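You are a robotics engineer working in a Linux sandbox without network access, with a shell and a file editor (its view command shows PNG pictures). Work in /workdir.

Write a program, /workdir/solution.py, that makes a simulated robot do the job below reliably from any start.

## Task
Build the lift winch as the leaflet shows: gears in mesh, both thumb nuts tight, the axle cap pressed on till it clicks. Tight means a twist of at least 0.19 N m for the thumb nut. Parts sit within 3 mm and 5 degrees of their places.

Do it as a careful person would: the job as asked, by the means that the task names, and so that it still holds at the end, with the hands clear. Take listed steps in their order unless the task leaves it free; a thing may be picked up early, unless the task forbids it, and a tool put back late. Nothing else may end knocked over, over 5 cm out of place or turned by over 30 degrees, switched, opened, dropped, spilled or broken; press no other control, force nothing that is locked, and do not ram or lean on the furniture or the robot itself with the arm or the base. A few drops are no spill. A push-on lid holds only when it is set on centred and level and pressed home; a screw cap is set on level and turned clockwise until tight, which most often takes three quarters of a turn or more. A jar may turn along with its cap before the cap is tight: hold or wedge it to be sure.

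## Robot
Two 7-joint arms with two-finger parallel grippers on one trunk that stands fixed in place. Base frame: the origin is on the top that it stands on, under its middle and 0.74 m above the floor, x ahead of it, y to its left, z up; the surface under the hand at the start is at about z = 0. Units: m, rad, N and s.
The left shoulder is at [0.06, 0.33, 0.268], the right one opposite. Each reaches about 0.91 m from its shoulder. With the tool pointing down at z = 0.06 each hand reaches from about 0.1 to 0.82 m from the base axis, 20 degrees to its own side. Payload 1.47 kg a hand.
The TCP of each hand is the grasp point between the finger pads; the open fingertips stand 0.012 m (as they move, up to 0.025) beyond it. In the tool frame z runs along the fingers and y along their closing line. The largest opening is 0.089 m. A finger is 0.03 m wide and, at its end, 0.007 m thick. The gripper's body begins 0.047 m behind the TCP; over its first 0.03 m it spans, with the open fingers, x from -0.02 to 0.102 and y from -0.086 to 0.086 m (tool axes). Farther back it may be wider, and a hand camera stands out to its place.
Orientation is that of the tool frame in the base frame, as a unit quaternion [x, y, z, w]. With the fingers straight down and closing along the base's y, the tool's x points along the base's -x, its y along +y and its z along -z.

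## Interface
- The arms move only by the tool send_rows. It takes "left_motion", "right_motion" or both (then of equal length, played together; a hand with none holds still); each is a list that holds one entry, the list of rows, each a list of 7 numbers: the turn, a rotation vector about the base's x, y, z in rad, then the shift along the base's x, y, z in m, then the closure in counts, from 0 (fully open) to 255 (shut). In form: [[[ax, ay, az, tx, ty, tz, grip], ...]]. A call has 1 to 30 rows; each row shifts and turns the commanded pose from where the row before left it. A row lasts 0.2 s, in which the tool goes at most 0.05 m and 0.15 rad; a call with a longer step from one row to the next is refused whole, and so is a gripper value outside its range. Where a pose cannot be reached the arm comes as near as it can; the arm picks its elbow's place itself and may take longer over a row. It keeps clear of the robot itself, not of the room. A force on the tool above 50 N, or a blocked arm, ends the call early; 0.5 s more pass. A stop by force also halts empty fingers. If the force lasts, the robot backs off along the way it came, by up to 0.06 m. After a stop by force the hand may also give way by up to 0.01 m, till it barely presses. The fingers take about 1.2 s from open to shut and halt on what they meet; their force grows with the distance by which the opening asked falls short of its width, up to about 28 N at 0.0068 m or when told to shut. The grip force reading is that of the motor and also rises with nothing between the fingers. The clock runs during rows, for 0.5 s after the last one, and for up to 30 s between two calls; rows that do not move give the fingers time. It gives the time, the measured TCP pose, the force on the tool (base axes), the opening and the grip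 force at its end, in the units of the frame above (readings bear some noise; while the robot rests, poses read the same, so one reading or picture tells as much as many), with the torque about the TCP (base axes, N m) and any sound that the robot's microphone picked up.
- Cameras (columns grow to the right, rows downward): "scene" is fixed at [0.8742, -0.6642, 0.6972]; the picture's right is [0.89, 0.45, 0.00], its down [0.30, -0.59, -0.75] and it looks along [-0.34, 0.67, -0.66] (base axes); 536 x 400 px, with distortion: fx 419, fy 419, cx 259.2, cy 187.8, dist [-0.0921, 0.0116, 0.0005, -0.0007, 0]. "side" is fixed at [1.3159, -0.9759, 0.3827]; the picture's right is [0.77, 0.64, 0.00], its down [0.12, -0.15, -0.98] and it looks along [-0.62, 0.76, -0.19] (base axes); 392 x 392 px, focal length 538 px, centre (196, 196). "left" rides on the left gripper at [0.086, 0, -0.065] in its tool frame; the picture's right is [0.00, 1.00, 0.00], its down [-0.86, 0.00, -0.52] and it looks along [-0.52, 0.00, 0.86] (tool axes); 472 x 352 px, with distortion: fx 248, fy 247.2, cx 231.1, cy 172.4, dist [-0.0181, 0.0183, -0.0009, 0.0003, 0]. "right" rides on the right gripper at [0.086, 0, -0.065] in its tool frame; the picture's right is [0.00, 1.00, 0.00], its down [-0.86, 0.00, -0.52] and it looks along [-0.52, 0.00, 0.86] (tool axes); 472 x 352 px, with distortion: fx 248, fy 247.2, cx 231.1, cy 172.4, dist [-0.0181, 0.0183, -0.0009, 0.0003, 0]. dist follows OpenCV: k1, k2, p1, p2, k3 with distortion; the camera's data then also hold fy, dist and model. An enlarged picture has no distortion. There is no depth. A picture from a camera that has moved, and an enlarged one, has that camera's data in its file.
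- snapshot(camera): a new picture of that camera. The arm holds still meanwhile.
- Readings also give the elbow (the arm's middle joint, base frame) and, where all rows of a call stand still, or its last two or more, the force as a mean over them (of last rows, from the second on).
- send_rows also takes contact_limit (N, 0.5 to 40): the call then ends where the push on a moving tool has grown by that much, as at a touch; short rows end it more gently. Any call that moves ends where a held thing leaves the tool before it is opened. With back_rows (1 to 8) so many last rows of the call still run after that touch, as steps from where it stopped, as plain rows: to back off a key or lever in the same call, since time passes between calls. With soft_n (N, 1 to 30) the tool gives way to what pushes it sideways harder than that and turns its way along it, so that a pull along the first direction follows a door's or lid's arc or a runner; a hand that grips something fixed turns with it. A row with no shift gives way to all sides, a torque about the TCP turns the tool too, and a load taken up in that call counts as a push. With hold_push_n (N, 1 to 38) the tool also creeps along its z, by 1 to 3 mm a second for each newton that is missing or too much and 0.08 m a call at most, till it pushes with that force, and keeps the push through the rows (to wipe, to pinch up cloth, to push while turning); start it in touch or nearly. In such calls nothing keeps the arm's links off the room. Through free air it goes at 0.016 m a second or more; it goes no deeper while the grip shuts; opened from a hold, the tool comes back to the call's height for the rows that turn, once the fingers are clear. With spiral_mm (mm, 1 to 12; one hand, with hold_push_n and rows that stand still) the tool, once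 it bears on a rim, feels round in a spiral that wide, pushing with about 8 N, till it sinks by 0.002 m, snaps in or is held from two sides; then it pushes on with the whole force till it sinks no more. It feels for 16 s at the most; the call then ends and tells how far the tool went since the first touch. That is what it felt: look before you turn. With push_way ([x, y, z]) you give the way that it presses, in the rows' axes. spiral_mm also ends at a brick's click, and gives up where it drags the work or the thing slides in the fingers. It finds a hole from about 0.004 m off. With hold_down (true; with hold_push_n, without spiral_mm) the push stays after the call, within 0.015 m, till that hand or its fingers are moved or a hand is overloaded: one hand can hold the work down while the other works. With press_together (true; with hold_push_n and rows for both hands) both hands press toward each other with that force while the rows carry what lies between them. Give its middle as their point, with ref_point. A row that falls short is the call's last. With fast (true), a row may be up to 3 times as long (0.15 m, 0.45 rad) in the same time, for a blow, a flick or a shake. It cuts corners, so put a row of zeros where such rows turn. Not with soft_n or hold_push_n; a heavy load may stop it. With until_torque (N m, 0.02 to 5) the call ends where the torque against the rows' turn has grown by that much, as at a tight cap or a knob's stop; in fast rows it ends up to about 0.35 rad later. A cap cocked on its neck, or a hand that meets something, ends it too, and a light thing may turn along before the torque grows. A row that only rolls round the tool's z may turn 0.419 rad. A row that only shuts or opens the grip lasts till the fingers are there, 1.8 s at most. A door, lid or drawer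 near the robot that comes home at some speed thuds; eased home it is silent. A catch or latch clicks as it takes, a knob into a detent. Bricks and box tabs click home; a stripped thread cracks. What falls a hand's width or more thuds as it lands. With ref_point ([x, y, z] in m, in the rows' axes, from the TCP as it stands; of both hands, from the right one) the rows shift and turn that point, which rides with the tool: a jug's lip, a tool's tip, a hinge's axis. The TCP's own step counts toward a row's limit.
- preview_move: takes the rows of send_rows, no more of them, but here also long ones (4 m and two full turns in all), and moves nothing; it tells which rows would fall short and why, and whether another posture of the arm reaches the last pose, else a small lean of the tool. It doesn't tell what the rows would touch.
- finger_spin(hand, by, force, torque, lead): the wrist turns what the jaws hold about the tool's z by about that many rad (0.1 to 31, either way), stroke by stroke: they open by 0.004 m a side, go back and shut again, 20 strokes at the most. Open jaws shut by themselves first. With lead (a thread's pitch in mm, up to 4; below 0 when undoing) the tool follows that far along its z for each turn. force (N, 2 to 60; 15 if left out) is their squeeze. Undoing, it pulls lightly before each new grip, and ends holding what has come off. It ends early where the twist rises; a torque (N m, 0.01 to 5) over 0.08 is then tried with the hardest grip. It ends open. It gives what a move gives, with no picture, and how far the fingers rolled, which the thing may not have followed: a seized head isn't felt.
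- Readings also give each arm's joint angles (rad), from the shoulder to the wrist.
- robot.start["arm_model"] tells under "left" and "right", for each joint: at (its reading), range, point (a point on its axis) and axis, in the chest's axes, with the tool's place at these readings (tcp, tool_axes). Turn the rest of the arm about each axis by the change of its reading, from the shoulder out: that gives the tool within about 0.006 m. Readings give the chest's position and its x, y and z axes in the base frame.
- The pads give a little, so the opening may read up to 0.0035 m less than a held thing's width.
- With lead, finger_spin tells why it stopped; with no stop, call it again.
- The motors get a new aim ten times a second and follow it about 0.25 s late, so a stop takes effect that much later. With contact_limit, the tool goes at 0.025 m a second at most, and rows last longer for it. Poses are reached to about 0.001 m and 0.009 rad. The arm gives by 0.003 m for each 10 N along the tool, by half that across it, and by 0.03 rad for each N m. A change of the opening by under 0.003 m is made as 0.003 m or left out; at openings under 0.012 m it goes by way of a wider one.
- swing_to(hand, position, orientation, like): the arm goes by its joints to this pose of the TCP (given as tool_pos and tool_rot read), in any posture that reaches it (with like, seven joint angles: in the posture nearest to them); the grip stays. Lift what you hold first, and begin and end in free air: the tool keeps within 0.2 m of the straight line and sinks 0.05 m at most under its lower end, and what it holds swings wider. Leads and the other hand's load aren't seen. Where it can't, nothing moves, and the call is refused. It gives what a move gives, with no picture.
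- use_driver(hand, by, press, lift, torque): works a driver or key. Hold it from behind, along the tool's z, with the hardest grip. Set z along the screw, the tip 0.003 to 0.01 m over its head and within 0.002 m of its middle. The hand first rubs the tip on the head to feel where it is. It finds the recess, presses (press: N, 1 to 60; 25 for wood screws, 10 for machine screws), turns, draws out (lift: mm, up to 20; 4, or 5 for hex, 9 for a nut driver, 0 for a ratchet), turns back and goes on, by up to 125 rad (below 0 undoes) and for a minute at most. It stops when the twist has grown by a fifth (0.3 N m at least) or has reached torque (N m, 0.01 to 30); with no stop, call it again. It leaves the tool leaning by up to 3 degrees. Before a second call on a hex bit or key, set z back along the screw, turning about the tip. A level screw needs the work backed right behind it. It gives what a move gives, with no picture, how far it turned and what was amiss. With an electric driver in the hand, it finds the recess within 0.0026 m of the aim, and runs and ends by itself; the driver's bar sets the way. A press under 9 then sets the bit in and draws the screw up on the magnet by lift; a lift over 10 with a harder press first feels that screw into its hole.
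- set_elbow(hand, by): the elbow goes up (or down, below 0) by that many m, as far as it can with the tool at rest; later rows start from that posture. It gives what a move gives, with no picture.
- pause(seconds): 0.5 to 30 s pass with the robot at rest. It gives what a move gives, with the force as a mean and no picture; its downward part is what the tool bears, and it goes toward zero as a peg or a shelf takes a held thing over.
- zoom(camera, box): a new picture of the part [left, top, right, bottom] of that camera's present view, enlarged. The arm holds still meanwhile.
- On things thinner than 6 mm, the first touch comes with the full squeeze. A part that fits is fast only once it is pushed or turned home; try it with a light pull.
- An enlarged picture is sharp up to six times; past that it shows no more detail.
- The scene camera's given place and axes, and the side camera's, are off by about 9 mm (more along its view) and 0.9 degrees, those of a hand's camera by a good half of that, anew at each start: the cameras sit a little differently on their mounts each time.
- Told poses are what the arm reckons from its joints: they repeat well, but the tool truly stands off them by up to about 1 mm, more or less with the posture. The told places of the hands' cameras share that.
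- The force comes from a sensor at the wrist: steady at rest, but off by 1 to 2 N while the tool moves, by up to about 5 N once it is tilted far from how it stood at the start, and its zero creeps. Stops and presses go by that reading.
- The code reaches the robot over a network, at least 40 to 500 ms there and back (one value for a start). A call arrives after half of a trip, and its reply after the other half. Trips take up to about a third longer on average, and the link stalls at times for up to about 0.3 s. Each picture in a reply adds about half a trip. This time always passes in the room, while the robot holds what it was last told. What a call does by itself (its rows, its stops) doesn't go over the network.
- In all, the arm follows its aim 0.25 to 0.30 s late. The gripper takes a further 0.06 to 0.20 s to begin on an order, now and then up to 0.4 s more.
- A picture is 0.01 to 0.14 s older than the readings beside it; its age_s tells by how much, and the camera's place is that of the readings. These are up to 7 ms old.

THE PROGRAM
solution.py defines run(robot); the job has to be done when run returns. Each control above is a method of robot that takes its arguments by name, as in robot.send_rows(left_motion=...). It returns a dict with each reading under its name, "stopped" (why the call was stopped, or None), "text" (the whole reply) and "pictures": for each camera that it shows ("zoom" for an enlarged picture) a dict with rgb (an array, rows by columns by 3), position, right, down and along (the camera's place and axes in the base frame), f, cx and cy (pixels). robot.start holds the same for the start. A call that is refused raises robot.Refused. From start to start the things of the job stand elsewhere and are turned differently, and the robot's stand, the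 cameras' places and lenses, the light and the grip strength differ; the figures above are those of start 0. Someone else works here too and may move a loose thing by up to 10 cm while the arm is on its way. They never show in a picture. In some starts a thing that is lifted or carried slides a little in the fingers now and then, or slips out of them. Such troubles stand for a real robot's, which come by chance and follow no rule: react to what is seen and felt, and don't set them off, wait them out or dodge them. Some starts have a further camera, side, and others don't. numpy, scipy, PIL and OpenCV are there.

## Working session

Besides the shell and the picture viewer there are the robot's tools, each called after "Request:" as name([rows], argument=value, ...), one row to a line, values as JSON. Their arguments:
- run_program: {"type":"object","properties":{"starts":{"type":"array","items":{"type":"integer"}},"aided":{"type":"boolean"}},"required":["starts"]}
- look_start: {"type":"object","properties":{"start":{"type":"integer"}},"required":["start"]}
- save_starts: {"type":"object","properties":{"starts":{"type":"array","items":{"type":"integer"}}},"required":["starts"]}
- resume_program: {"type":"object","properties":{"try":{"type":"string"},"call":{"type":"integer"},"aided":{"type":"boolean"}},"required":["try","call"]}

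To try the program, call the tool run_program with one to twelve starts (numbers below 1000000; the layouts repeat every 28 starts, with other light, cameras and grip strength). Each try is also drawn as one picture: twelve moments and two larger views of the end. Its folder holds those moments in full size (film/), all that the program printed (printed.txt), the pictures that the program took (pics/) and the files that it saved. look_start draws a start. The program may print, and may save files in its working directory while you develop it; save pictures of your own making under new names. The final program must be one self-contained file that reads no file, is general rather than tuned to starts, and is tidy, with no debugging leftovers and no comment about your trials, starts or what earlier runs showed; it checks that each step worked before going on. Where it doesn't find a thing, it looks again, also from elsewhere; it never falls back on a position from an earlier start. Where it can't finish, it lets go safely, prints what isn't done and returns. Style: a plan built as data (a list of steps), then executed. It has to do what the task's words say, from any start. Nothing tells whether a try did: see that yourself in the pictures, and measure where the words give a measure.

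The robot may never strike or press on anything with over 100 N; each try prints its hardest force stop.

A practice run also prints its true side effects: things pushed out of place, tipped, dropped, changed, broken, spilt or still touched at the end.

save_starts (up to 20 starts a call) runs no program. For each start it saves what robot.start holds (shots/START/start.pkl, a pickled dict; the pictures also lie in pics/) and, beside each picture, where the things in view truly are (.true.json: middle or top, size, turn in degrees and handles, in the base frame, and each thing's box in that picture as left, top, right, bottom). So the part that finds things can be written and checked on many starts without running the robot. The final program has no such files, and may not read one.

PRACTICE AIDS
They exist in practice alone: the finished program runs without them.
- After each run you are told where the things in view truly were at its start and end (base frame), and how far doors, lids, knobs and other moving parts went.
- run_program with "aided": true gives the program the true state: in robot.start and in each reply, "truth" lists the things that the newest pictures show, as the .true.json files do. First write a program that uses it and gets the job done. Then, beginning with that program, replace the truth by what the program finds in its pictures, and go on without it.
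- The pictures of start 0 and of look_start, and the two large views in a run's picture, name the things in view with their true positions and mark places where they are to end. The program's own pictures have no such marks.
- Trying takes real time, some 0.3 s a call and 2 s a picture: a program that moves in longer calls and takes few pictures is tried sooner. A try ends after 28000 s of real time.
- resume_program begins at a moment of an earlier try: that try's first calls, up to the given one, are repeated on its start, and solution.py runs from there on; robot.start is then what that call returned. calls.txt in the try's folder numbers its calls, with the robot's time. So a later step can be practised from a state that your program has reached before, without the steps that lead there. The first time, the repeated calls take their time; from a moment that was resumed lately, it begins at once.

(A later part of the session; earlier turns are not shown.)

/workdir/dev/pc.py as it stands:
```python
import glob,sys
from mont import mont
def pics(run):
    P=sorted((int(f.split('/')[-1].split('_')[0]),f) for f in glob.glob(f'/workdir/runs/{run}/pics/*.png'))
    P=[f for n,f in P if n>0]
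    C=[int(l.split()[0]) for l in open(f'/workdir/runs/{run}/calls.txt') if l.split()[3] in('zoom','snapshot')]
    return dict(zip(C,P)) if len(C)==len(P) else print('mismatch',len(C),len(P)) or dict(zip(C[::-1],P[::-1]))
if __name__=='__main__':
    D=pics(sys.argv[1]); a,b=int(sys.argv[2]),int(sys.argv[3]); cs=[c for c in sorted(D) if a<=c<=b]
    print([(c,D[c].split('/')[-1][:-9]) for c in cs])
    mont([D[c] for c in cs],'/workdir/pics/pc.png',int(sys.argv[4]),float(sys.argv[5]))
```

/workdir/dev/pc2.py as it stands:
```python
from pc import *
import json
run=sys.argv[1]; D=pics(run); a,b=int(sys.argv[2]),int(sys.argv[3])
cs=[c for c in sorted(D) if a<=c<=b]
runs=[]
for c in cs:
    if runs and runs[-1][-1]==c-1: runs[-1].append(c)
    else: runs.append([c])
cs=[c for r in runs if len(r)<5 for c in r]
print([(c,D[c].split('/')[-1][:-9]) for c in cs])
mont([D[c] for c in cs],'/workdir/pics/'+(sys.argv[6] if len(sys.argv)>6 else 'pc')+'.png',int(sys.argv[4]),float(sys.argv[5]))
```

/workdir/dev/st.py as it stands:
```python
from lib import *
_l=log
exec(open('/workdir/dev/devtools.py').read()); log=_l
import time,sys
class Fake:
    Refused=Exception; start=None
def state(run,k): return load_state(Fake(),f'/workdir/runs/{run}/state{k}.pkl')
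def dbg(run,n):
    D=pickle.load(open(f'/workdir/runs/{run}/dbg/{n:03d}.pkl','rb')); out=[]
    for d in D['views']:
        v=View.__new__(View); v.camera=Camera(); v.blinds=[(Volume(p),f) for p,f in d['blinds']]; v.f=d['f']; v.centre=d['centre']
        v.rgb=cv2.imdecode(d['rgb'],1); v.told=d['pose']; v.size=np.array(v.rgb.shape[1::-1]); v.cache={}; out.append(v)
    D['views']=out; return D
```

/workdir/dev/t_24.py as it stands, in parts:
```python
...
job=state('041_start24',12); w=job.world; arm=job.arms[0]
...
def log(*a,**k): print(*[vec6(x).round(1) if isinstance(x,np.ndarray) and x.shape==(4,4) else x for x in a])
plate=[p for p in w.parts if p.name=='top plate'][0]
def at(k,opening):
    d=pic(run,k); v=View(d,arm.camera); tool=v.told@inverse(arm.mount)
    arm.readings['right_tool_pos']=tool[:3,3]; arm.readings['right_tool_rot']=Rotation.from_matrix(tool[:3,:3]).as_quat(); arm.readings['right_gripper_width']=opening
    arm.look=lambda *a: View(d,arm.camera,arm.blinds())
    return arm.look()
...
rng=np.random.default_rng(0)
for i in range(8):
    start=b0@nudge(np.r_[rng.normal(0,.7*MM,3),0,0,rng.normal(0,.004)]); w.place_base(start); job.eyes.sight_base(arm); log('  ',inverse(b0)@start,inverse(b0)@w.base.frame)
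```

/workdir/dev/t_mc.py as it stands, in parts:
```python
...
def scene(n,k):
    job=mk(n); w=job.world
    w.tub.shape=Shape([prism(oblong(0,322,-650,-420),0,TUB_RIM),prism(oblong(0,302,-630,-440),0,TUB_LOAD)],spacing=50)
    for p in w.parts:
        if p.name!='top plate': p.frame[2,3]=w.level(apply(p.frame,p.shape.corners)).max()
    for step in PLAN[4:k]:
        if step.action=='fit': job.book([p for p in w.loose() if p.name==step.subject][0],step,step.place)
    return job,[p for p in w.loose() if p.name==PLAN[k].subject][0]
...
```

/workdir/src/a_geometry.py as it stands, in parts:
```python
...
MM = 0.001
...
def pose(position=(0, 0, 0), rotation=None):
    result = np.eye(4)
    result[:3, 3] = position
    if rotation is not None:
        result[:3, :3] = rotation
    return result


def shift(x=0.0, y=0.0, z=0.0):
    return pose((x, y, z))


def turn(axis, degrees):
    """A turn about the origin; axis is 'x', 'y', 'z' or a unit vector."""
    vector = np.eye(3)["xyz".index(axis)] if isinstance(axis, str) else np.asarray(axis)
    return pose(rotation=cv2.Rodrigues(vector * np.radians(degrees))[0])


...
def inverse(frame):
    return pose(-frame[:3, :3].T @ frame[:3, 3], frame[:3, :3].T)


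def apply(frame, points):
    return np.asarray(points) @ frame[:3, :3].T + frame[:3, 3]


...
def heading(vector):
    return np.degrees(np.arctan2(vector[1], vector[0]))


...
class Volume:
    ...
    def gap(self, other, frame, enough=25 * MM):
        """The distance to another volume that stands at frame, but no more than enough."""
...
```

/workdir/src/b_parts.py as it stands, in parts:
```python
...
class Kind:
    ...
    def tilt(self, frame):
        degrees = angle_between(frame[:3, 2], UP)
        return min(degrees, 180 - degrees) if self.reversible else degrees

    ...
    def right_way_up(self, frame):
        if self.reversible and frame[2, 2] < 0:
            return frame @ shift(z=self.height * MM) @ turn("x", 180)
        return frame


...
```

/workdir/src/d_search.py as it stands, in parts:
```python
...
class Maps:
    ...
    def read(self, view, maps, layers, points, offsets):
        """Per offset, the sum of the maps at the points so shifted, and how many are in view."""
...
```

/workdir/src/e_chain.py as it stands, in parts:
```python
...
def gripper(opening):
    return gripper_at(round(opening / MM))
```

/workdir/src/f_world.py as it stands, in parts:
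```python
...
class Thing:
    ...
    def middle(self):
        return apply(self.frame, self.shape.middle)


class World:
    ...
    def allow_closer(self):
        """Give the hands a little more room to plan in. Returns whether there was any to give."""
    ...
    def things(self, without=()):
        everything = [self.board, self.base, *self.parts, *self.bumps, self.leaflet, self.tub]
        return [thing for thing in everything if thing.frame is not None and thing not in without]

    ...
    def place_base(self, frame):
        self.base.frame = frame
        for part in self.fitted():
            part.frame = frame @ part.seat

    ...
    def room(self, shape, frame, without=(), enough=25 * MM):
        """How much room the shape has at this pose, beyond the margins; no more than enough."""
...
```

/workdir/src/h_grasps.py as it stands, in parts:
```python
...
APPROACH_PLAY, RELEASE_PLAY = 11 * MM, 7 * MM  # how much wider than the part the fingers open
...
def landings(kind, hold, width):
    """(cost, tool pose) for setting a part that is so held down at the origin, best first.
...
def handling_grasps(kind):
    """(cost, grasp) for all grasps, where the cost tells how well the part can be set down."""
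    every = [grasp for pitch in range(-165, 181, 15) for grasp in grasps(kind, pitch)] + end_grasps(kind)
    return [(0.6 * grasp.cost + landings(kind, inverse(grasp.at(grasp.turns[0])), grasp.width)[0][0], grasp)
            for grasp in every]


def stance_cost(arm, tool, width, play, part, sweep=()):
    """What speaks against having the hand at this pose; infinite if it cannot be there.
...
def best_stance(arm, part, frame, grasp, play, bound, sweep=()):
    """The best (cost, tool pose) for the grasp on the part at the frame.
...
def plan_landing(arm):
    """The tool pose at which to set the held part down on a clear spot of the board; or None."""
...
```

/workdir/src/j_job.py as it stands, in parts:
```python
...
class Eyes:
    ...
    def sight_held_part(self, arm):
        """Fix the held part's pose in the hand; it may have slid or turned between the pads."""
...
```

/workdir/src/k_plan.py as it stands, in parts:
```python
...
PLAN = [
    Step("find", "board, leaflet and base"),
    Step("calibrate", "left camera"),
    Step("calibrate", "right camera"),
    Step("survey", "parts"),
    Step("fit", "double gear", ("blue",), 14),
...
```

```bash
cd /workdir/dev && export OMP_NUM_THREADS=1 OPENBLAS_NUM_THREADS=1 && cat >> t_24.py <<'EOF'
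w.place_base(b0)
v3=at(477,.0299); job.eyes.sight_held_part(arm); log('hold',arm.hold); arm.width=.03
print([ (s*1000).round() for s in w.clear_spots])
for c,t in landings(plate.kind,arm.hold,arm.width)[:5]: log(round(c,2),t,t@arm.hold)
t0=time.time(); t=plan_landing(arm); print(time.time()-t0); log('landing',t)
c,tool0=landings(plate.kind,arm.hold,arm.width)[0]
for spot in w.clear_spots:
    row=[]
    for yaw in range(0,360,30):
        tool=pose(spot)@turn('z',yaw)@tool0
        row.append('p' if w.room(plate.shape,tool@arm.hold,[w.board])<0 else 'g' if w.room(gripper(.03),tool,[plate])<0 else round(stance_cost(arm,tool,.03,RELEASE_PLAY,plate),1))
    print((spot*1000).round(),row)
EOF
sed -i 's/for i in range(8):/for i in range(0):/' t_24.py; python t_24.py; sed -n 95,235p ../src/a_geometry.py
```

```text
inspect 0.7634736 [602.8 -66.4  19.3   0.   -0.   90.1]
hold [   0.2    0.7   26.    -0.1 -179.9    0. ]
base shift [ 2.1  1.2 -1.7 -0.   0.   0.4]
hold [   0.5    0.7   27.6   -0.  -179.3    0. ]
[array([ 557., -312.,   12.]), array([ 593., -284.,   12.]), array([ 509., -311.,   12.]), array([580., 100.,  12.]), array([601., 224.,  12.]), array([ 577., -240.,   12.]), array([601., 144.,  12.]), array([559., -52.,  12.]), array([553., 225.,  12.]), array([577., 184.,  12.])]
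0.0 [  0.1  -0.7  27.6   0.  179.3   0. ] [ 0.  0.  0.  0. -0.  0.]
0.06 [  0.4  -0.7  28.8   0.  180.    0. ] [-0.1  0.   1.3  0.   0.7  0. ]
0.37 [ -1.6  -0.7  35.    0.  175.    0. ] [ 0.3  0.   7.5  0.  -4.3  0. ]
0.49 [   2.5   -0.7   37.4   -0.  -175.    -0. ] [-0.4  0.  10.   0.   5.7  0. ]
0.81 [ -3.7  -0.7  43.4   0.  170.    0. ] [ 0.6  0.  16.1  0.  -9.3  0. ]
0.348175048828125
landing None
[ 557. -312.   12.] [np.float64(1.7), np.float64(1.1), np.float64(1.1), np.float64(1.1), np.float64(1.1), np.float64(1.1), np.float64(1.1), np.float64(1.1), np.float64(1.1), np.float64(1.1), np.float64(1.1), np.float64(1.9)]
[ 593. -284.   12.] [np.float64(1.9), np.float64(1.1), np.float64(1.1), np.float64(1.1), np.float64(1.1), np.float64(1.1), np.float64(1.1), np.float64(1.1), np.float64(1.1), np.float64(1.1), np.float64(1.1), np.float64(2.0)]
[ 509. -311.   12.] [inf, np.float64(1.2), np.float64(1.0), np.float64(1.0), 'p', 'p', np.float64(1.0), np.float64(1.0), np.float64(1.0), np.float64(1.0), 'p', 'p']
[580. 100.  12.] ['p', 'p', np.float64(2.1), np.float64(1.9), np.float64(1.9), np.float64(2.0), 'p', 'p', np.float64(2.0), np.float64(2.0), np.float64(1.9), np.float64(1.9)]
[601. 224.  12.] [inf, inf, inf, inf, inf, inf, inf, inf, inf, inf, inf, inf]
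[ 577. -240.   12.] [np.float64(1.9), np.float64(1.1), np.float64(1.1), np.float64(1.1), np.float64(1.1), np.float64(1.1), np.float64(1.1), np.float64(1.1), np.float64(1.1), np.float64(1.1), np.float64(1.1), np.float64(1.3)]
[601. 144.  12.] [inf, inf, inf, inf, inf, 'p', inf, inf, inf, inf, inf, 'p']
[559. -52.  12.] ['p', 'p', 'p', np.float64(1.0), 'p', 'p', 'p', 'p', 'p', np.float64(1.0), 'p', 'p']
[553. 225.  12.] [inf, inf, inf, inf, inf, inf, inf, inf, inf, inf, inf, inf]
[577. 184.  12.] [inf, inf, inf, inf, inf, inf, inf, inf, inf, inf, inf, inf]
    return np.array([(x0, y0), (x1, y0), (x1, y1), (x0, y1)], float)


def square(side):
    return oblong(-side / 2, side / 2, -side / 2, side / 2)


def ring(outline, z):
    return np.c_[outline, np.full(len(outline), float(z))] * MM


def prism(outline, z0, z1):
    return np.array([ring(outline, z0), ring(outline, z1)])


def lathe(*profile, at=(0, 0), sides=24):
    """A round convex piece through the (radius, height) pairs, from the bottom up."""
    return np.array([ring(circle(radius, at, sides), z) for radius, z in profile])


def face_normals(rings):
    """Outward normals of a piece's bands of faces, its two ends included."""
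    sides = unit(np.cross(np.roll(rings, -1, 1)[:-1] - rings[:-1], rings[1:] - rings[:-1]))
    end = unit(np.cross(rings[0, 1] - rings[0, 0], rings[0, 2] - rings[0, 1]))
    ends = np.tile(end, (1, rings.shape[1], 1))
    return np.concatenate([-ends, sides, ends])


class Volume:
    """A union of convex pieces, each given as a stack of rings."""

    def __init__(self, pieces):
        self.pieces = pieces
        planes = []
        for rings in pieces:
            normals = face_normals(rings)
            corners = np.concatenate([rings[:1], rings])
            found = np.concatenate([normals, (normals * corners).sum(2, keepdims=True)], 2)
            planes.append(np.vstack([found[0, :1], found[1:-1].reshape(-1, 4), found[-1, :1]]))
        self.first = np.cumsum([0] + [len(group) for group in planes[:-1]])
        self.boxes = np.array([len(group) == 6 for group in planes])
        self.planes = np.vstack(planes)
        self.corners = np.vstack([rings.reshape(-1, 3) for rings in pieces])
        self.low, self.high = self.corners.min(0), self.corners.max(0)
        self.middle = (self.low + self.high) / 2
        self.radius = np.linalg.norm(self.corners - self.middle, axis=1).max()

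    def skin(self):
        """Points along all edges."""
        points = []
        for rings in self.pieces:
            for starts, ends in ((rings, np.roll(rings, -1, 1)), (rings[:-1], rings[1:])):
                for start, end in zip(starts.reshape(-1, 3), ends.reshape(-1, 3)):
                    count = min(int(np.linalg.norm(end - start) / (4 * MM)) + 1, 40)
                    points.append(np.linspace(start, end, count, endpoint=False))
        return np.vstack(points)

    def distance(self, points):
        """How far each point lies outside (below zero: inside); a bit less near round edges."""
        heights = points @ self.planes[:, :3].T - self.planes[:, 3]
        over_face = np.maximum.reduceat(heights, self.first, 1)
        over_edge = np.sqrt(np.add.reduceat(np.maximum(heights, 0) ** 2, self.first, 1))
        return np.where(self.boxes & (over_face > 0), over_edge, over_face).min(1)

    def gap(self, other, frame, enough=25 * MM):
        """The distance to another volume that stands at frame, but no more than enough."""
        if np.linalg.norm(apply(frame, other.middle) - self.middle) > self.radius + other.radius + enough:
            return enough
        for volume, points in ((self, apply(frame, other.skin)), (other, apply(inverse(frame), self.skin))):
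            near = ((points > volume.low - enough) & (points < volume.high + enough)).all(1)
            if near.any():
                enough = min(enough, volume.distance(points[near]).min())
        return enough

    def clear_share(self, points, eye, skin=0.15 * MM):
        """How much of the line from the eye to each point is free, up to the first piece."""
        if not len(points):
            return np.zeros(0)
        start = (self.planes[:, :3] @ eye - self.planes[:, 3] + skin).astype(np.float32)
        slope = ((points - eye) @ self.planes[:, :3].T).astype(np.float32)
        slope[slope == 0] = 1e-12
        crossing = -start / slope
        enter = np.maximum(np.maximum.reduceat(np.where(slope < 0, crossing, 0), self.first, 1), 0)
        leave = np.minimum(np.minimum.reduceat(np.where(slope > 0, crossing, 1), self.first, 1), 1)
        return np.where(enter < leave, enter, 1).min(1)

    def hides(self, points, eye):
        return self.clear_share(points, eye) < 1


class Shape(Volume):
    """A volume with the edges that a camera sees on it.

    marks are (ring, facing) pairs: bores and dots on faces that look up (1) or down (-1).
    hulls are further pieces that take up room, but whose own edges are not looked for.
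    """

    def __init__(self, pieces, marks=(), hulls=(), spacing=2.0):
        super().__init__(list(pieces))
        self.bulk = Volume(list(pieces) + list(hulls))
        edges = []
        for rings in pieces:
            normals = face_normals(rings)
            for level, corners in enumerate(rings):
                edges += zip(corners, np.roll(corners, -1, 0), normals[level], normals[level + 1])
            for low, high, band in zip(rings, rings[1:], normals[1:]):
                edges += zip(low, high, band, np.roll(band, 1, 0))
        for corners, facing in marks:
            edges += [(start, end, UP * facing, UP * facing)
                      for start, end in zip(corners, np.roll(corners, -1, 0))]
        samples = []
        for start, end, one, other in edges:
            count = max(1, round(np.linalg.norm(end - start) / (spacing * MM)))
            samples += [np.r_[start + (end - start) * (k + 0.5) / count, end - start, one, other]
                        for k in range(count)]
        samples = np.array(samples)
        self.points, self.tangents = samples[:, :3], unit(samples[:, 3:6])
        self.normals = samples[:, 6:9], samples[:, 9:]
        bend = (self.normals[0] * self.normals[1]).sum(1)
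        self.sharp = (bend < 0.8) | (bend > 0.9999)

    def core(self):
        """Points well inside, where the shape's colour shows."""
        sizes = np.array([np.prod(np.ptp(rings, (0, 1))) ** (2 / 3) for rings in self.pieces])
        random, points = np.random.default_rng(0), []
        for rings, count in zip(self.pieces, np.round(40 * sizes / sizes.sum()).astype(int)):
            corners = rings.reshape(-1, 3)
            mixtures = random.dirichlet(np.full(len(corners), 1.5 / len(corners)), count)
            points.append(0.85 * mixtures @ corners + 0.15 * corners.mean(0))
        return np.vstack(points)

    def edges(self, eye, most=np.inf):
        """The edge samples that face the eye (given in the shape's own frame)."""
        sight = unit(eye - self.points)
        one, other = ((normals * sight).sum(1) for normals in self.normals)
        outline = (one > 0) != (other > 0)
        chosen = np.flatnonzero(outline | (self.sharp & (np.minimum(one, other) > 0.1)))
        chosen = chosen[::int(len(chosen) / most) + 1]
        return chosen[~self.bulk.hides(self.points[chosen], eye)]
```

```bash
cd /workdir/dev && export OMP_NUM_THREADS=1 OPENBLAS_NUM_THREADS=1 && ./lg 041_start25 | grep -A22 "===== 9 "; ./lg 041_start25 | grep "spacer" | head -4; awk '$2>300' ../runs/040_start25/calls.txt | awk '{printf "%s:%d:%s ", $1,$2,substr($4,1,2)}' | cut -c1-1800; echo; python pc2.py 040_start25 215 234 4 0.65
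```

```text
326s c224 ===== 9 fit: white spacer (blue)
336s c230 candidates [(90, np.float32(0.73)), (11, np.float32(0.16)), (89, np.float32(0.73))]
339s c232 candidates [(90, np.float32(0.7)), (7, np.float32(0.11)), (90, np.float32(0.7))]
339s c232 inspected white spacer left 0.7006 [360.6 69.3 6.7 88.6 54.9 -90.8] [347.0 44.0 6.0 -46.7 78.5 49.1] #34
354s c237 candidates [(89, np.float32(0.65)), (6, np.float32(0.16)), (89, np.float32(0.65))]
357s c239 candidates [(90, np.float32(0.64)), (11, np.float32(0.15)), (90, np.float32(0.64))]
357s c239 inspected white spacer left 0.6444 [347.1 44.6 6.7 -50.1 77.9 44.8] [360.6 69.3 6.7 88.6 54.9 -90.8] #35
357s c239 plan white spacer left 13.01 0.014 [21.5 0 -11.0 0 -90.0 0] [341.7 34.8 28.1 -154.6 -91.8 -0.6] None
370s c243 last look 0.6895 [0.1 -0.9 0.3 0 0 0] #36
375s c246 gripped white spacer 0.0128 0.014 [0 0.5 -0.5 0 -0.1 0] [0.  0.2 0.4]
378s c249 in hand 0.6862 [1.1 0.1 0.5 0 -0.3 -0.7] 0.6883 [1.0 0.1 0.7 0 -0.4 -0.7] #37
378s c249 landing [421.6 -351.4 60.7 69.2 119.8 -28.7] [425.5 -358.3 36.8 -131.2 69.2 52.2]
391s c252 landed [1.2 -0.4 1.0 0.2 0 0.2] [-0.1  0.2  0.6]
400s c259 candidates [(43, np.float32(0.06)), (3, np.float32(0.11)), (90, np.float32(0.72))]
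403s c261 candidates [(47, np.float32(0.06)), (3, np.float32(0.07)), (90, np.float32(0.75))]
403s c261 inspected white spacer right 0.7467 [417.3 -344.7 17.7 48.9 79.0 -43.6] [425.0 -358.4 35.3 -130.9 69.5 52.1] #38
403s c261 plan white spacer right 5.727 0.014 [24.6 0 20.0 0 -105.0 0] [427.4 -361.9 42.4 -148.8 85.3 19.5] None
415s c265 last look 0.7534 [0 0 0 0 0 0] #39
419s c268 gripped white spacer 0.0133 0.014 [-0.2 -0.1 -1.0 0.2 0.2 -0.1] [ 0.2 -0.4  0. ]
422s c271 in hand 0.7136 [-0.5 0.2 -0.6 0 -0.2 0.2] 0.721 [-0.3 0.2 -1.0 0 0 0.1] #40
422s c271 landing [480.1 -341.5 39.8 61.8 -107.1 35.7] [470.5 -357.7 13.8 16.1 8.4 -115.4]
434s c274 landed [-0.8 0.8 -0.4 0.1 0 0.1] [0.6 0.3 0.7]
446s c282 candidates [(1, np.float32(0.72)), (1, np.float32(0.71)), (1, np.float32(0.72))]
78s c81 search white spacer True 0.193 [669.9 -469.3 11.1 -1.7 3.8 -4.3]
78s c81 search white spacer False 0.4062 [360.3 68.7 7.1 91.5 55.2 -88.2]
326s c224 ===== 9 fit: white spacer (blue)
339s c232 inspected white spacer left 0.7006 [360.6 69.3 6.7 88.6 54.9 -90.8] [347.0 44.0 6.0 -46.7 78.5 49.1] #34
205:301:se 206:301:zo 207:301:zo 208:303:se 209:304:se 210:305:se 211:307:se 212:307:se 213:309:se 214:310:se 215:312:se 216:313:se 217:313:zo 218:313:zo 219:315:sw 220:318:sw 221:318:zo 222:320:sw 223:320:zo 224:324:sw 225:327:sw 226:327:zo 227:334:sw 228:335:zo 229:337:sw 230:337:zo 231:340:sw 232:340:zo 233:345:se 234:348:sw 

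[(217, '248'), (218, '249'), (221, '252'), (223, '254'), (226, '258'), (228, '260'), (230, '262'), (232, '264')]
```

View /workdir/pics/pc.png

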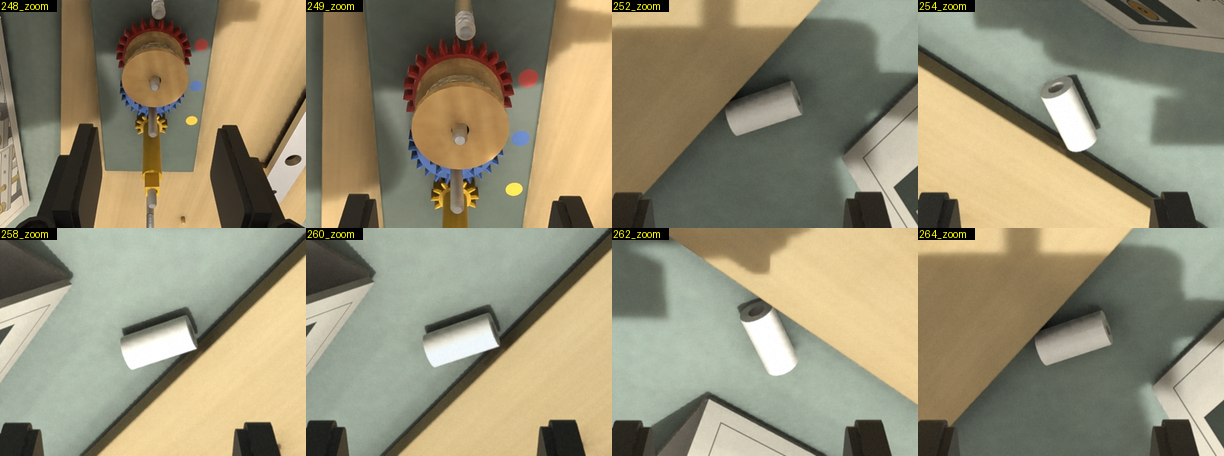

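```bash
cd /workdir/dev && cat t_mc.py; cat ../src/e_chain.py | sed -n 1,60p; grep -n "def fingers" -A32 ../src/*.py | cut -d- -f3- | head -70
```

```text
exec(open('/workdir/dev/t_plan.py').read().split("if __name__")[0])
def scene(n,k):
    job=mk(n); w=job.world
    w.tub.shape=Shape([prism(oblong(0,322,-650,-420),0,TUB_RIM),prism(oblong(0,302,-630,-440),0,TUB_LOAD)],spacing=50)
    for p in w.parts:
        if p.name!='top plate': p.frame[2,3]=w.level(apply(p.frame,p.shape.corners)).max()
    for step in PLAN[4:k]:
        if step.action=='fit': job.book([p for p in w.loose() if p.name==step.subject][0],step,step.place)
    return job,[p for p in w.loose() if p.name==PLAN[k].subject][0]
def settle(w,p,F):
    c=apply(F,p.shape.bulk.corners); low=c[c[:,2]<c[:,2].min()+3*MM]; lv=w.level(low)
    if np.ptp(lv)>MM or lv.max()>0.03: return None
    F=shift(z=lv.max()-c[:,2].min())@F; m=apply(F,p.shape.middle)
    if m[0]>0.72 or m[0]<0.2: return None
    if any(t.shape.bulk.gap(p.shape.bulk,inverse(t.frame)@shift(z=MM)@F,2*MM)<0.2*MM for t in w.things([p])): return None
    return F
def cases(mode,count,seed):
    R=np.random.default_rng(seed); ks=[k for k,s in enumerate(PLAN) if s.action=='fit']; out=[]
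    while len(out)<count:
        n,k=int(R.integers(14)),int(R.choice(ks)); job,p=scene(n,k); w=job.world
        for _ in range(50):
            if mode=='moved':
                a,d=R.uniform(0,2*np.pi),R.uniform(.07,.1); m=pose(p.middle)
                F=shift(d*np.cos(a),d*np.sin(a))@m@turn('z',R.uniform(-20,20))@inverse(m)@p.frame
            else:
                tilts=[180] if p.name in('thumb nut','drum gear','double gear') else [0,180] if p.name=='top plate' else [90] if p.name!='winch crank' else [0,90]
                F=pose((R.uniform(.32,.72),R.uniform(-.42,.3),0))@turn('z',R.uniform(0,360))@turn('x',R.choice(tilts))@pose(-p.shape.middle)
                F=p.kind.right_way_up(F)
            F=settle(w,p,F)
            if F is not None: out.append((n,k,F)); break
    return out
def feasible(job,p):
    for a in sorted(job.arms,key=lambda a:-a.side*p.middle[1]):
        for c,g in sorted(handling_grasps(p.kind),key=lambda e:e[0]):
            if best_stance(a,p,p.frame,g,APPROACH_PLAY,np.inf)[1] is not None: return c
if __name__=='__main__':
    mode=sys.argv[1]; C=cases(mode,int(sys.argv[2]),0) if sys.argv[2].isdigit() else pickle.load(open(sys.argv[2],'rb')); bad=[]
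    for n,k,F in C:
        job,p=scene(n,k); p.frame=F; t0=time.time()
        c=feasible(job,p)
        if c is None:
            w=job.world; near=sorted((t.shape.bulk.gap(p.shape.bulk,inverse(t.frame)@F,.1),t.name) for t in w.things([p]) if not(t is w.board and p.middle[2]-p.shape.radius*0>0 and apply(F,p.shape.corners)[:,2].min()>.008))[:2]
            print(n,k,p.name,(p.middle*1000).round(),'tilt',round(p.kind.tilt(F)),[(nm,round(g*1000)) for g,nm in near],f'{time.time()-t0:.0f}s',flush=True); bad.append((n,k,F))
    print(len(bad),'of',len(C)); pickle.dump(bad,open(sys.argv[3],'wb'))


# --------------------------------------------------------------------------------------
# An arm's joints
# --------------------------------------------------------------------------------------

DOWN = turn("y", 180)


def skew(vector):
    return np.cross(np.eye(3), vector)


class Chain:
    """Forward and inverse kinematics, from the arm model that the robot tells."""

    def __init__(self, model, chest, side):
        self.side = side  # 1 for the left arm, -1 for the right one
        self.at = np.array(model["at"])
        self.limits = np.array(model["range"])
        self.points = apply(chest, model["point"])
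        self.axes = unit(np.array(model["axis"]) @ chest[:3, :3].T)
        self.tool = chest @ pose(model["tcp"], Rotation.from_matrix(np.array(model["tool_axes"]).T).as_matrix())
        self.skews = np.array([skew(axis) for axis in self.axes])
        self.squares = self.skews @ self.skews
        self.owners, self.centres, self.radii = map(np.array, zip(*self.casing()))

    def casing(self):
        """Balls that cover the links: the link, the centre and the radius of each."""
        shoulder, upper, elbow, wrist = self.points[1:5]
        rising, inward = unit(upper - shoulder), -self.side * self.axes[1]
        fore = self.axes[4] * np.sign(self.axes[4] @ (wrist - elbow))
        for along, aside, radius in ((0, 85, 56), (60, 85, 62), (120, 75, 70), (150, 20, 60), (210, 0, 50)):
            yield 1, shoulder + (rising * along + inward * aside) * MM, radius * MM
        for aside in (-0.05, 0, 0.05):
            yield 2, elbow + self.axes[3] * aside, 0.048
        for back in (0.25, 0.19, 0.12, 0.06, 0):
            yield 4, wrist - fore * back, 0.047
        yield 4, wrist - self.side * self.axes[5] * 0.04, 0.042
        for back in (0.185, 0.25):
            yield 5, apply(self.tool, (0, 0, -back)), 0.048

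    def balls(self, joints):
        links = self.links(joints)[self.owners]
        return np.einsum("kij,kj->ki", links[:, :3, :3], self.centres) + links[:, :3, 3]

    def links(self, joints):
        """How far each link has moved from where the model has it."""
        angles = (joints - self.at)[:, None, None]
        links = np.tile(np.eye(4), (7, 1, 1))
        links[:, :3, :3] += np.sin(angles) * self.skews + (1 - np.cos(angles)) * self.squares
        links[:, :3, 3] = self.points - np.einsum("kij,kj->ki", links[:, :3, :3], self.points)
        for k in range(1, 7):
            links[k] = links[k - 1] @ links[k]
        return links

    def tool_at(self, joints):
        return self.links(joints)[-1] @ self.tool

    def solve(self, goal, joints, free=range(7)):
../src/e_chain.py:112:def fingers(millimetres):
    inner, tip, palm = millimetres / 2, fingertip(millimetres * MM) / MM, 50 + 0.4 * millimetres
    pieces = [prism(oblong(-15, 15, inner, inner + 7), tip - 16, tip),
              prism(oblong(-15, 15, inner, inner + 13), tip - 38, tip - 16),
              np.array([ring(oblong(-18, 18, 8, palm), -47),
                        ring(oblong(-15, 15, inner + 2, inner + 22), tip - 38)])]
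    return pieces + [apply(turn("z", 180), piece) for piece in pieces]


def jaws(opening):
    """The two fingertips as the hand's camera sees them."""
    inner, tip = opening / MM / 2, fingertip(opening) / MM - 2.2
    pieces = [prism(oblong(-15, 15, inner + 2, inner + 7), tip - 37.5, tip),
              prism(oblong(-14, 14, inner, inner + 2), tip - 36.5, tip - 1)]
    return Shape(pieces + [apply(turn("z", 180), piece) for piece in pieces], spacing=1.5)


def under_fingers(opening):
    inner, tip = opening / MM / 2, fingertip(opening) / MM
    piece = prism(oblong(-15, 15, inner, inner + 7), tip, tip + 10)
    return Shape([piece, apply(turn("z", 180), piece)])


@functools.cache
def gripper_at(millimetres):
    palm = 50 + 0.4 * millimetres
    return Shape(fingers(millimetres) + [prism(oblong(-30, 30, -palm, palm), -80, -47),
                                         prism(oblong(0, 104, -25, 25), -110, -52),
                                         prism(oblong(-57, 42, -55, 55), -150, -77)], spacing=3)


def gripper(opening):
    return gripper_at(round(opening / MM))
```

```bash
cd /workdir/dev && export OMP_NUM_THREADS=1 OPENBLAS_NUM_THREADS=1 && cat > t_edge.py <<'EOF'
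exec(open('/workdir/dev/t_mc.py').read().split("if __name__")[0].replace("exec(open('/workdir/dev/t_plan.py').read().split(\"","exec(open('/workdir/dev/t_plan.py').read())#") if False else open('/workdir/dev/t_mc.py').read().rsplit("if __name__",1)[0])
def edge_cases(count,seed):
    R=np.random.default_rng(seed); ks=[k for k,s in enumerate(PLAN) if s.action=='fit' and s.subject!='top plate']; out=[]
    while len(out)<count:
        n,k=int(R.integers(14)),int(R.choice(ks)); job,p=scene(n,k); w=job.world
        for _ in range(50):
            tilts=[0,180] if p.name in('thumb nut','drum gear','double gear') else [90,90,0]
            F=w.board.frame@turn('z',R.uniform(0,360))@turn('x',R.choice(tilts)); F=p.kind.right_way_up(F)
            c=apply(inverse(w.board.frame)@F,p.shape.bulk.corners); c[:,2]-=c[:,2].min(); lowc=c[c[:,2]<0.0125]
            near=R.random()<0.6
            dx=(-0.15-R.uniform(.0004,.002)-lowc[:,0].max()) if near else (0.15+R.uniform(.0004,.002)-lowc[:,0].min())
            F=pose(w.board.frame[:3,:3]@(dx,R.uniform(-.3,.3),0))@F
            F=shift(z=-apply(F,p.shape.bulk.corners)[:,2].min())@F
            m=apply(F,p.shape.middle)
            if m[0]>0.70 or any(t.shape.bulk.gap(p.shape.bulk,inverse(t.frame)@shift(z=MM)@F,2*MM)<(0.2*MM) for t in w.things([p])): continue
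            out.append((n,k,F)); break
    return out
def feas(job,p,play):
    for a in sorted(job.arms,key=lambda a:-a.side*p.middle[1]):
        for c,g in sorted(handling_grasps(p.kind),key=lambda e:e[0]):
            if best_stance(a,p,p.frame,g,play,np.inf)[1] is not None: return round(c,1)
if __name__=='__main__':
    C=edge_cases(int(sys.argv[1]),int(sys.argv[2])); bad=[]
    for n,k,F in C:
        job,p=scene(n,k); p.frame=F; t0=time.time(); w=job.world
        r=[feas(job,p,APPROACH_PLAY)]
        if r[-1] is None: w.allow_closer(); r.append(feas(job,p,APPROACH_PLAY))
        if r[-1] is None: r.append(feas(job,p,5*MM))
        if r[-1] is None: w.board.margin=0.2*MM; r.append(feas(job,p,4*MM))
        if r[0] is None:
            near=sorted((t.shape.bulk.gap(p.shape.bulk,inverse(t.frame)@F,.1),t.name) for t in w.things([p,w.board]))[:1]
            print(n,k,p.name,(p.middle*1000).round(),'tilt',round(p.kind.tilt(F)),'dir',round(heading((inverse(w.board.frame)@F)[:3,2])),r,[(nm,round(g*1000)) for g,nm in near],f'{time.time()-t0:.0f}s',flush=True); bad.append((n,k,F))
    print(len(bad),'of',len(C)); pickle.dump(bad,open(f'edge{sys.argv[2]}.pkl','wb'))
EOF
(timeout 560 python t_edge.py 50 1 > e1.txt 2>&1 &) ; timeout 560 python t_edge.py 50 2 > e2.txt 2>&1; sleep 5; cat e1.txt e2.txt
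```

```text
13 13 thumb nut [362.   4.   6.] tilt 0 dir 0 [None, None, None, None] [('winch base', 2)] 34s
6 15 thumb nut [361. -94.   6.] tilt 180 dir 131 [None, None, None, None] [('winch base', 9)] 28s
12 19 axle cap [ 685. -196.    8.] tilt 90 dir 142 [None, None, np.float64(14.2)] [('black pillar', 100)] 22s
12 17 winch crank [ 348. -290.   10.] tilt 90 dir -151 [None, None, None, None] [('leaflet', 6)] 5s
9 11 black pillar [ 354. -119.    9.] tilt 90 dir 62 [None, None, None, np.float64(4.8)] [('winch base', 12)] 22s
11 19 axle cap [364. -39.   8.] tilt 90 dir -70 [None, None, None, np.float64(15.4)] [('leaflet', 40)] 31s
12 5 brass collar [ 685. -250.    8.] tilt 90 dir -123 [None, None, None, None] [('drive pinion', 15)] 27s
11 19 axle cap [362. -29.   8.] tilt 90 dir 128 [None, None, None, None] [('winch base', 35)] 28s
6 17 winch crank [ 347. -259.   10.] tilt 90 dir -114 [None, None, None, None] [('leaflet', 11)] 41s
2 17 winch crank [ 349. -136.   10.] tilt 90 dir -154 [None, None, None, None] [('leaflet', 32)] 5s
5 of 50
```

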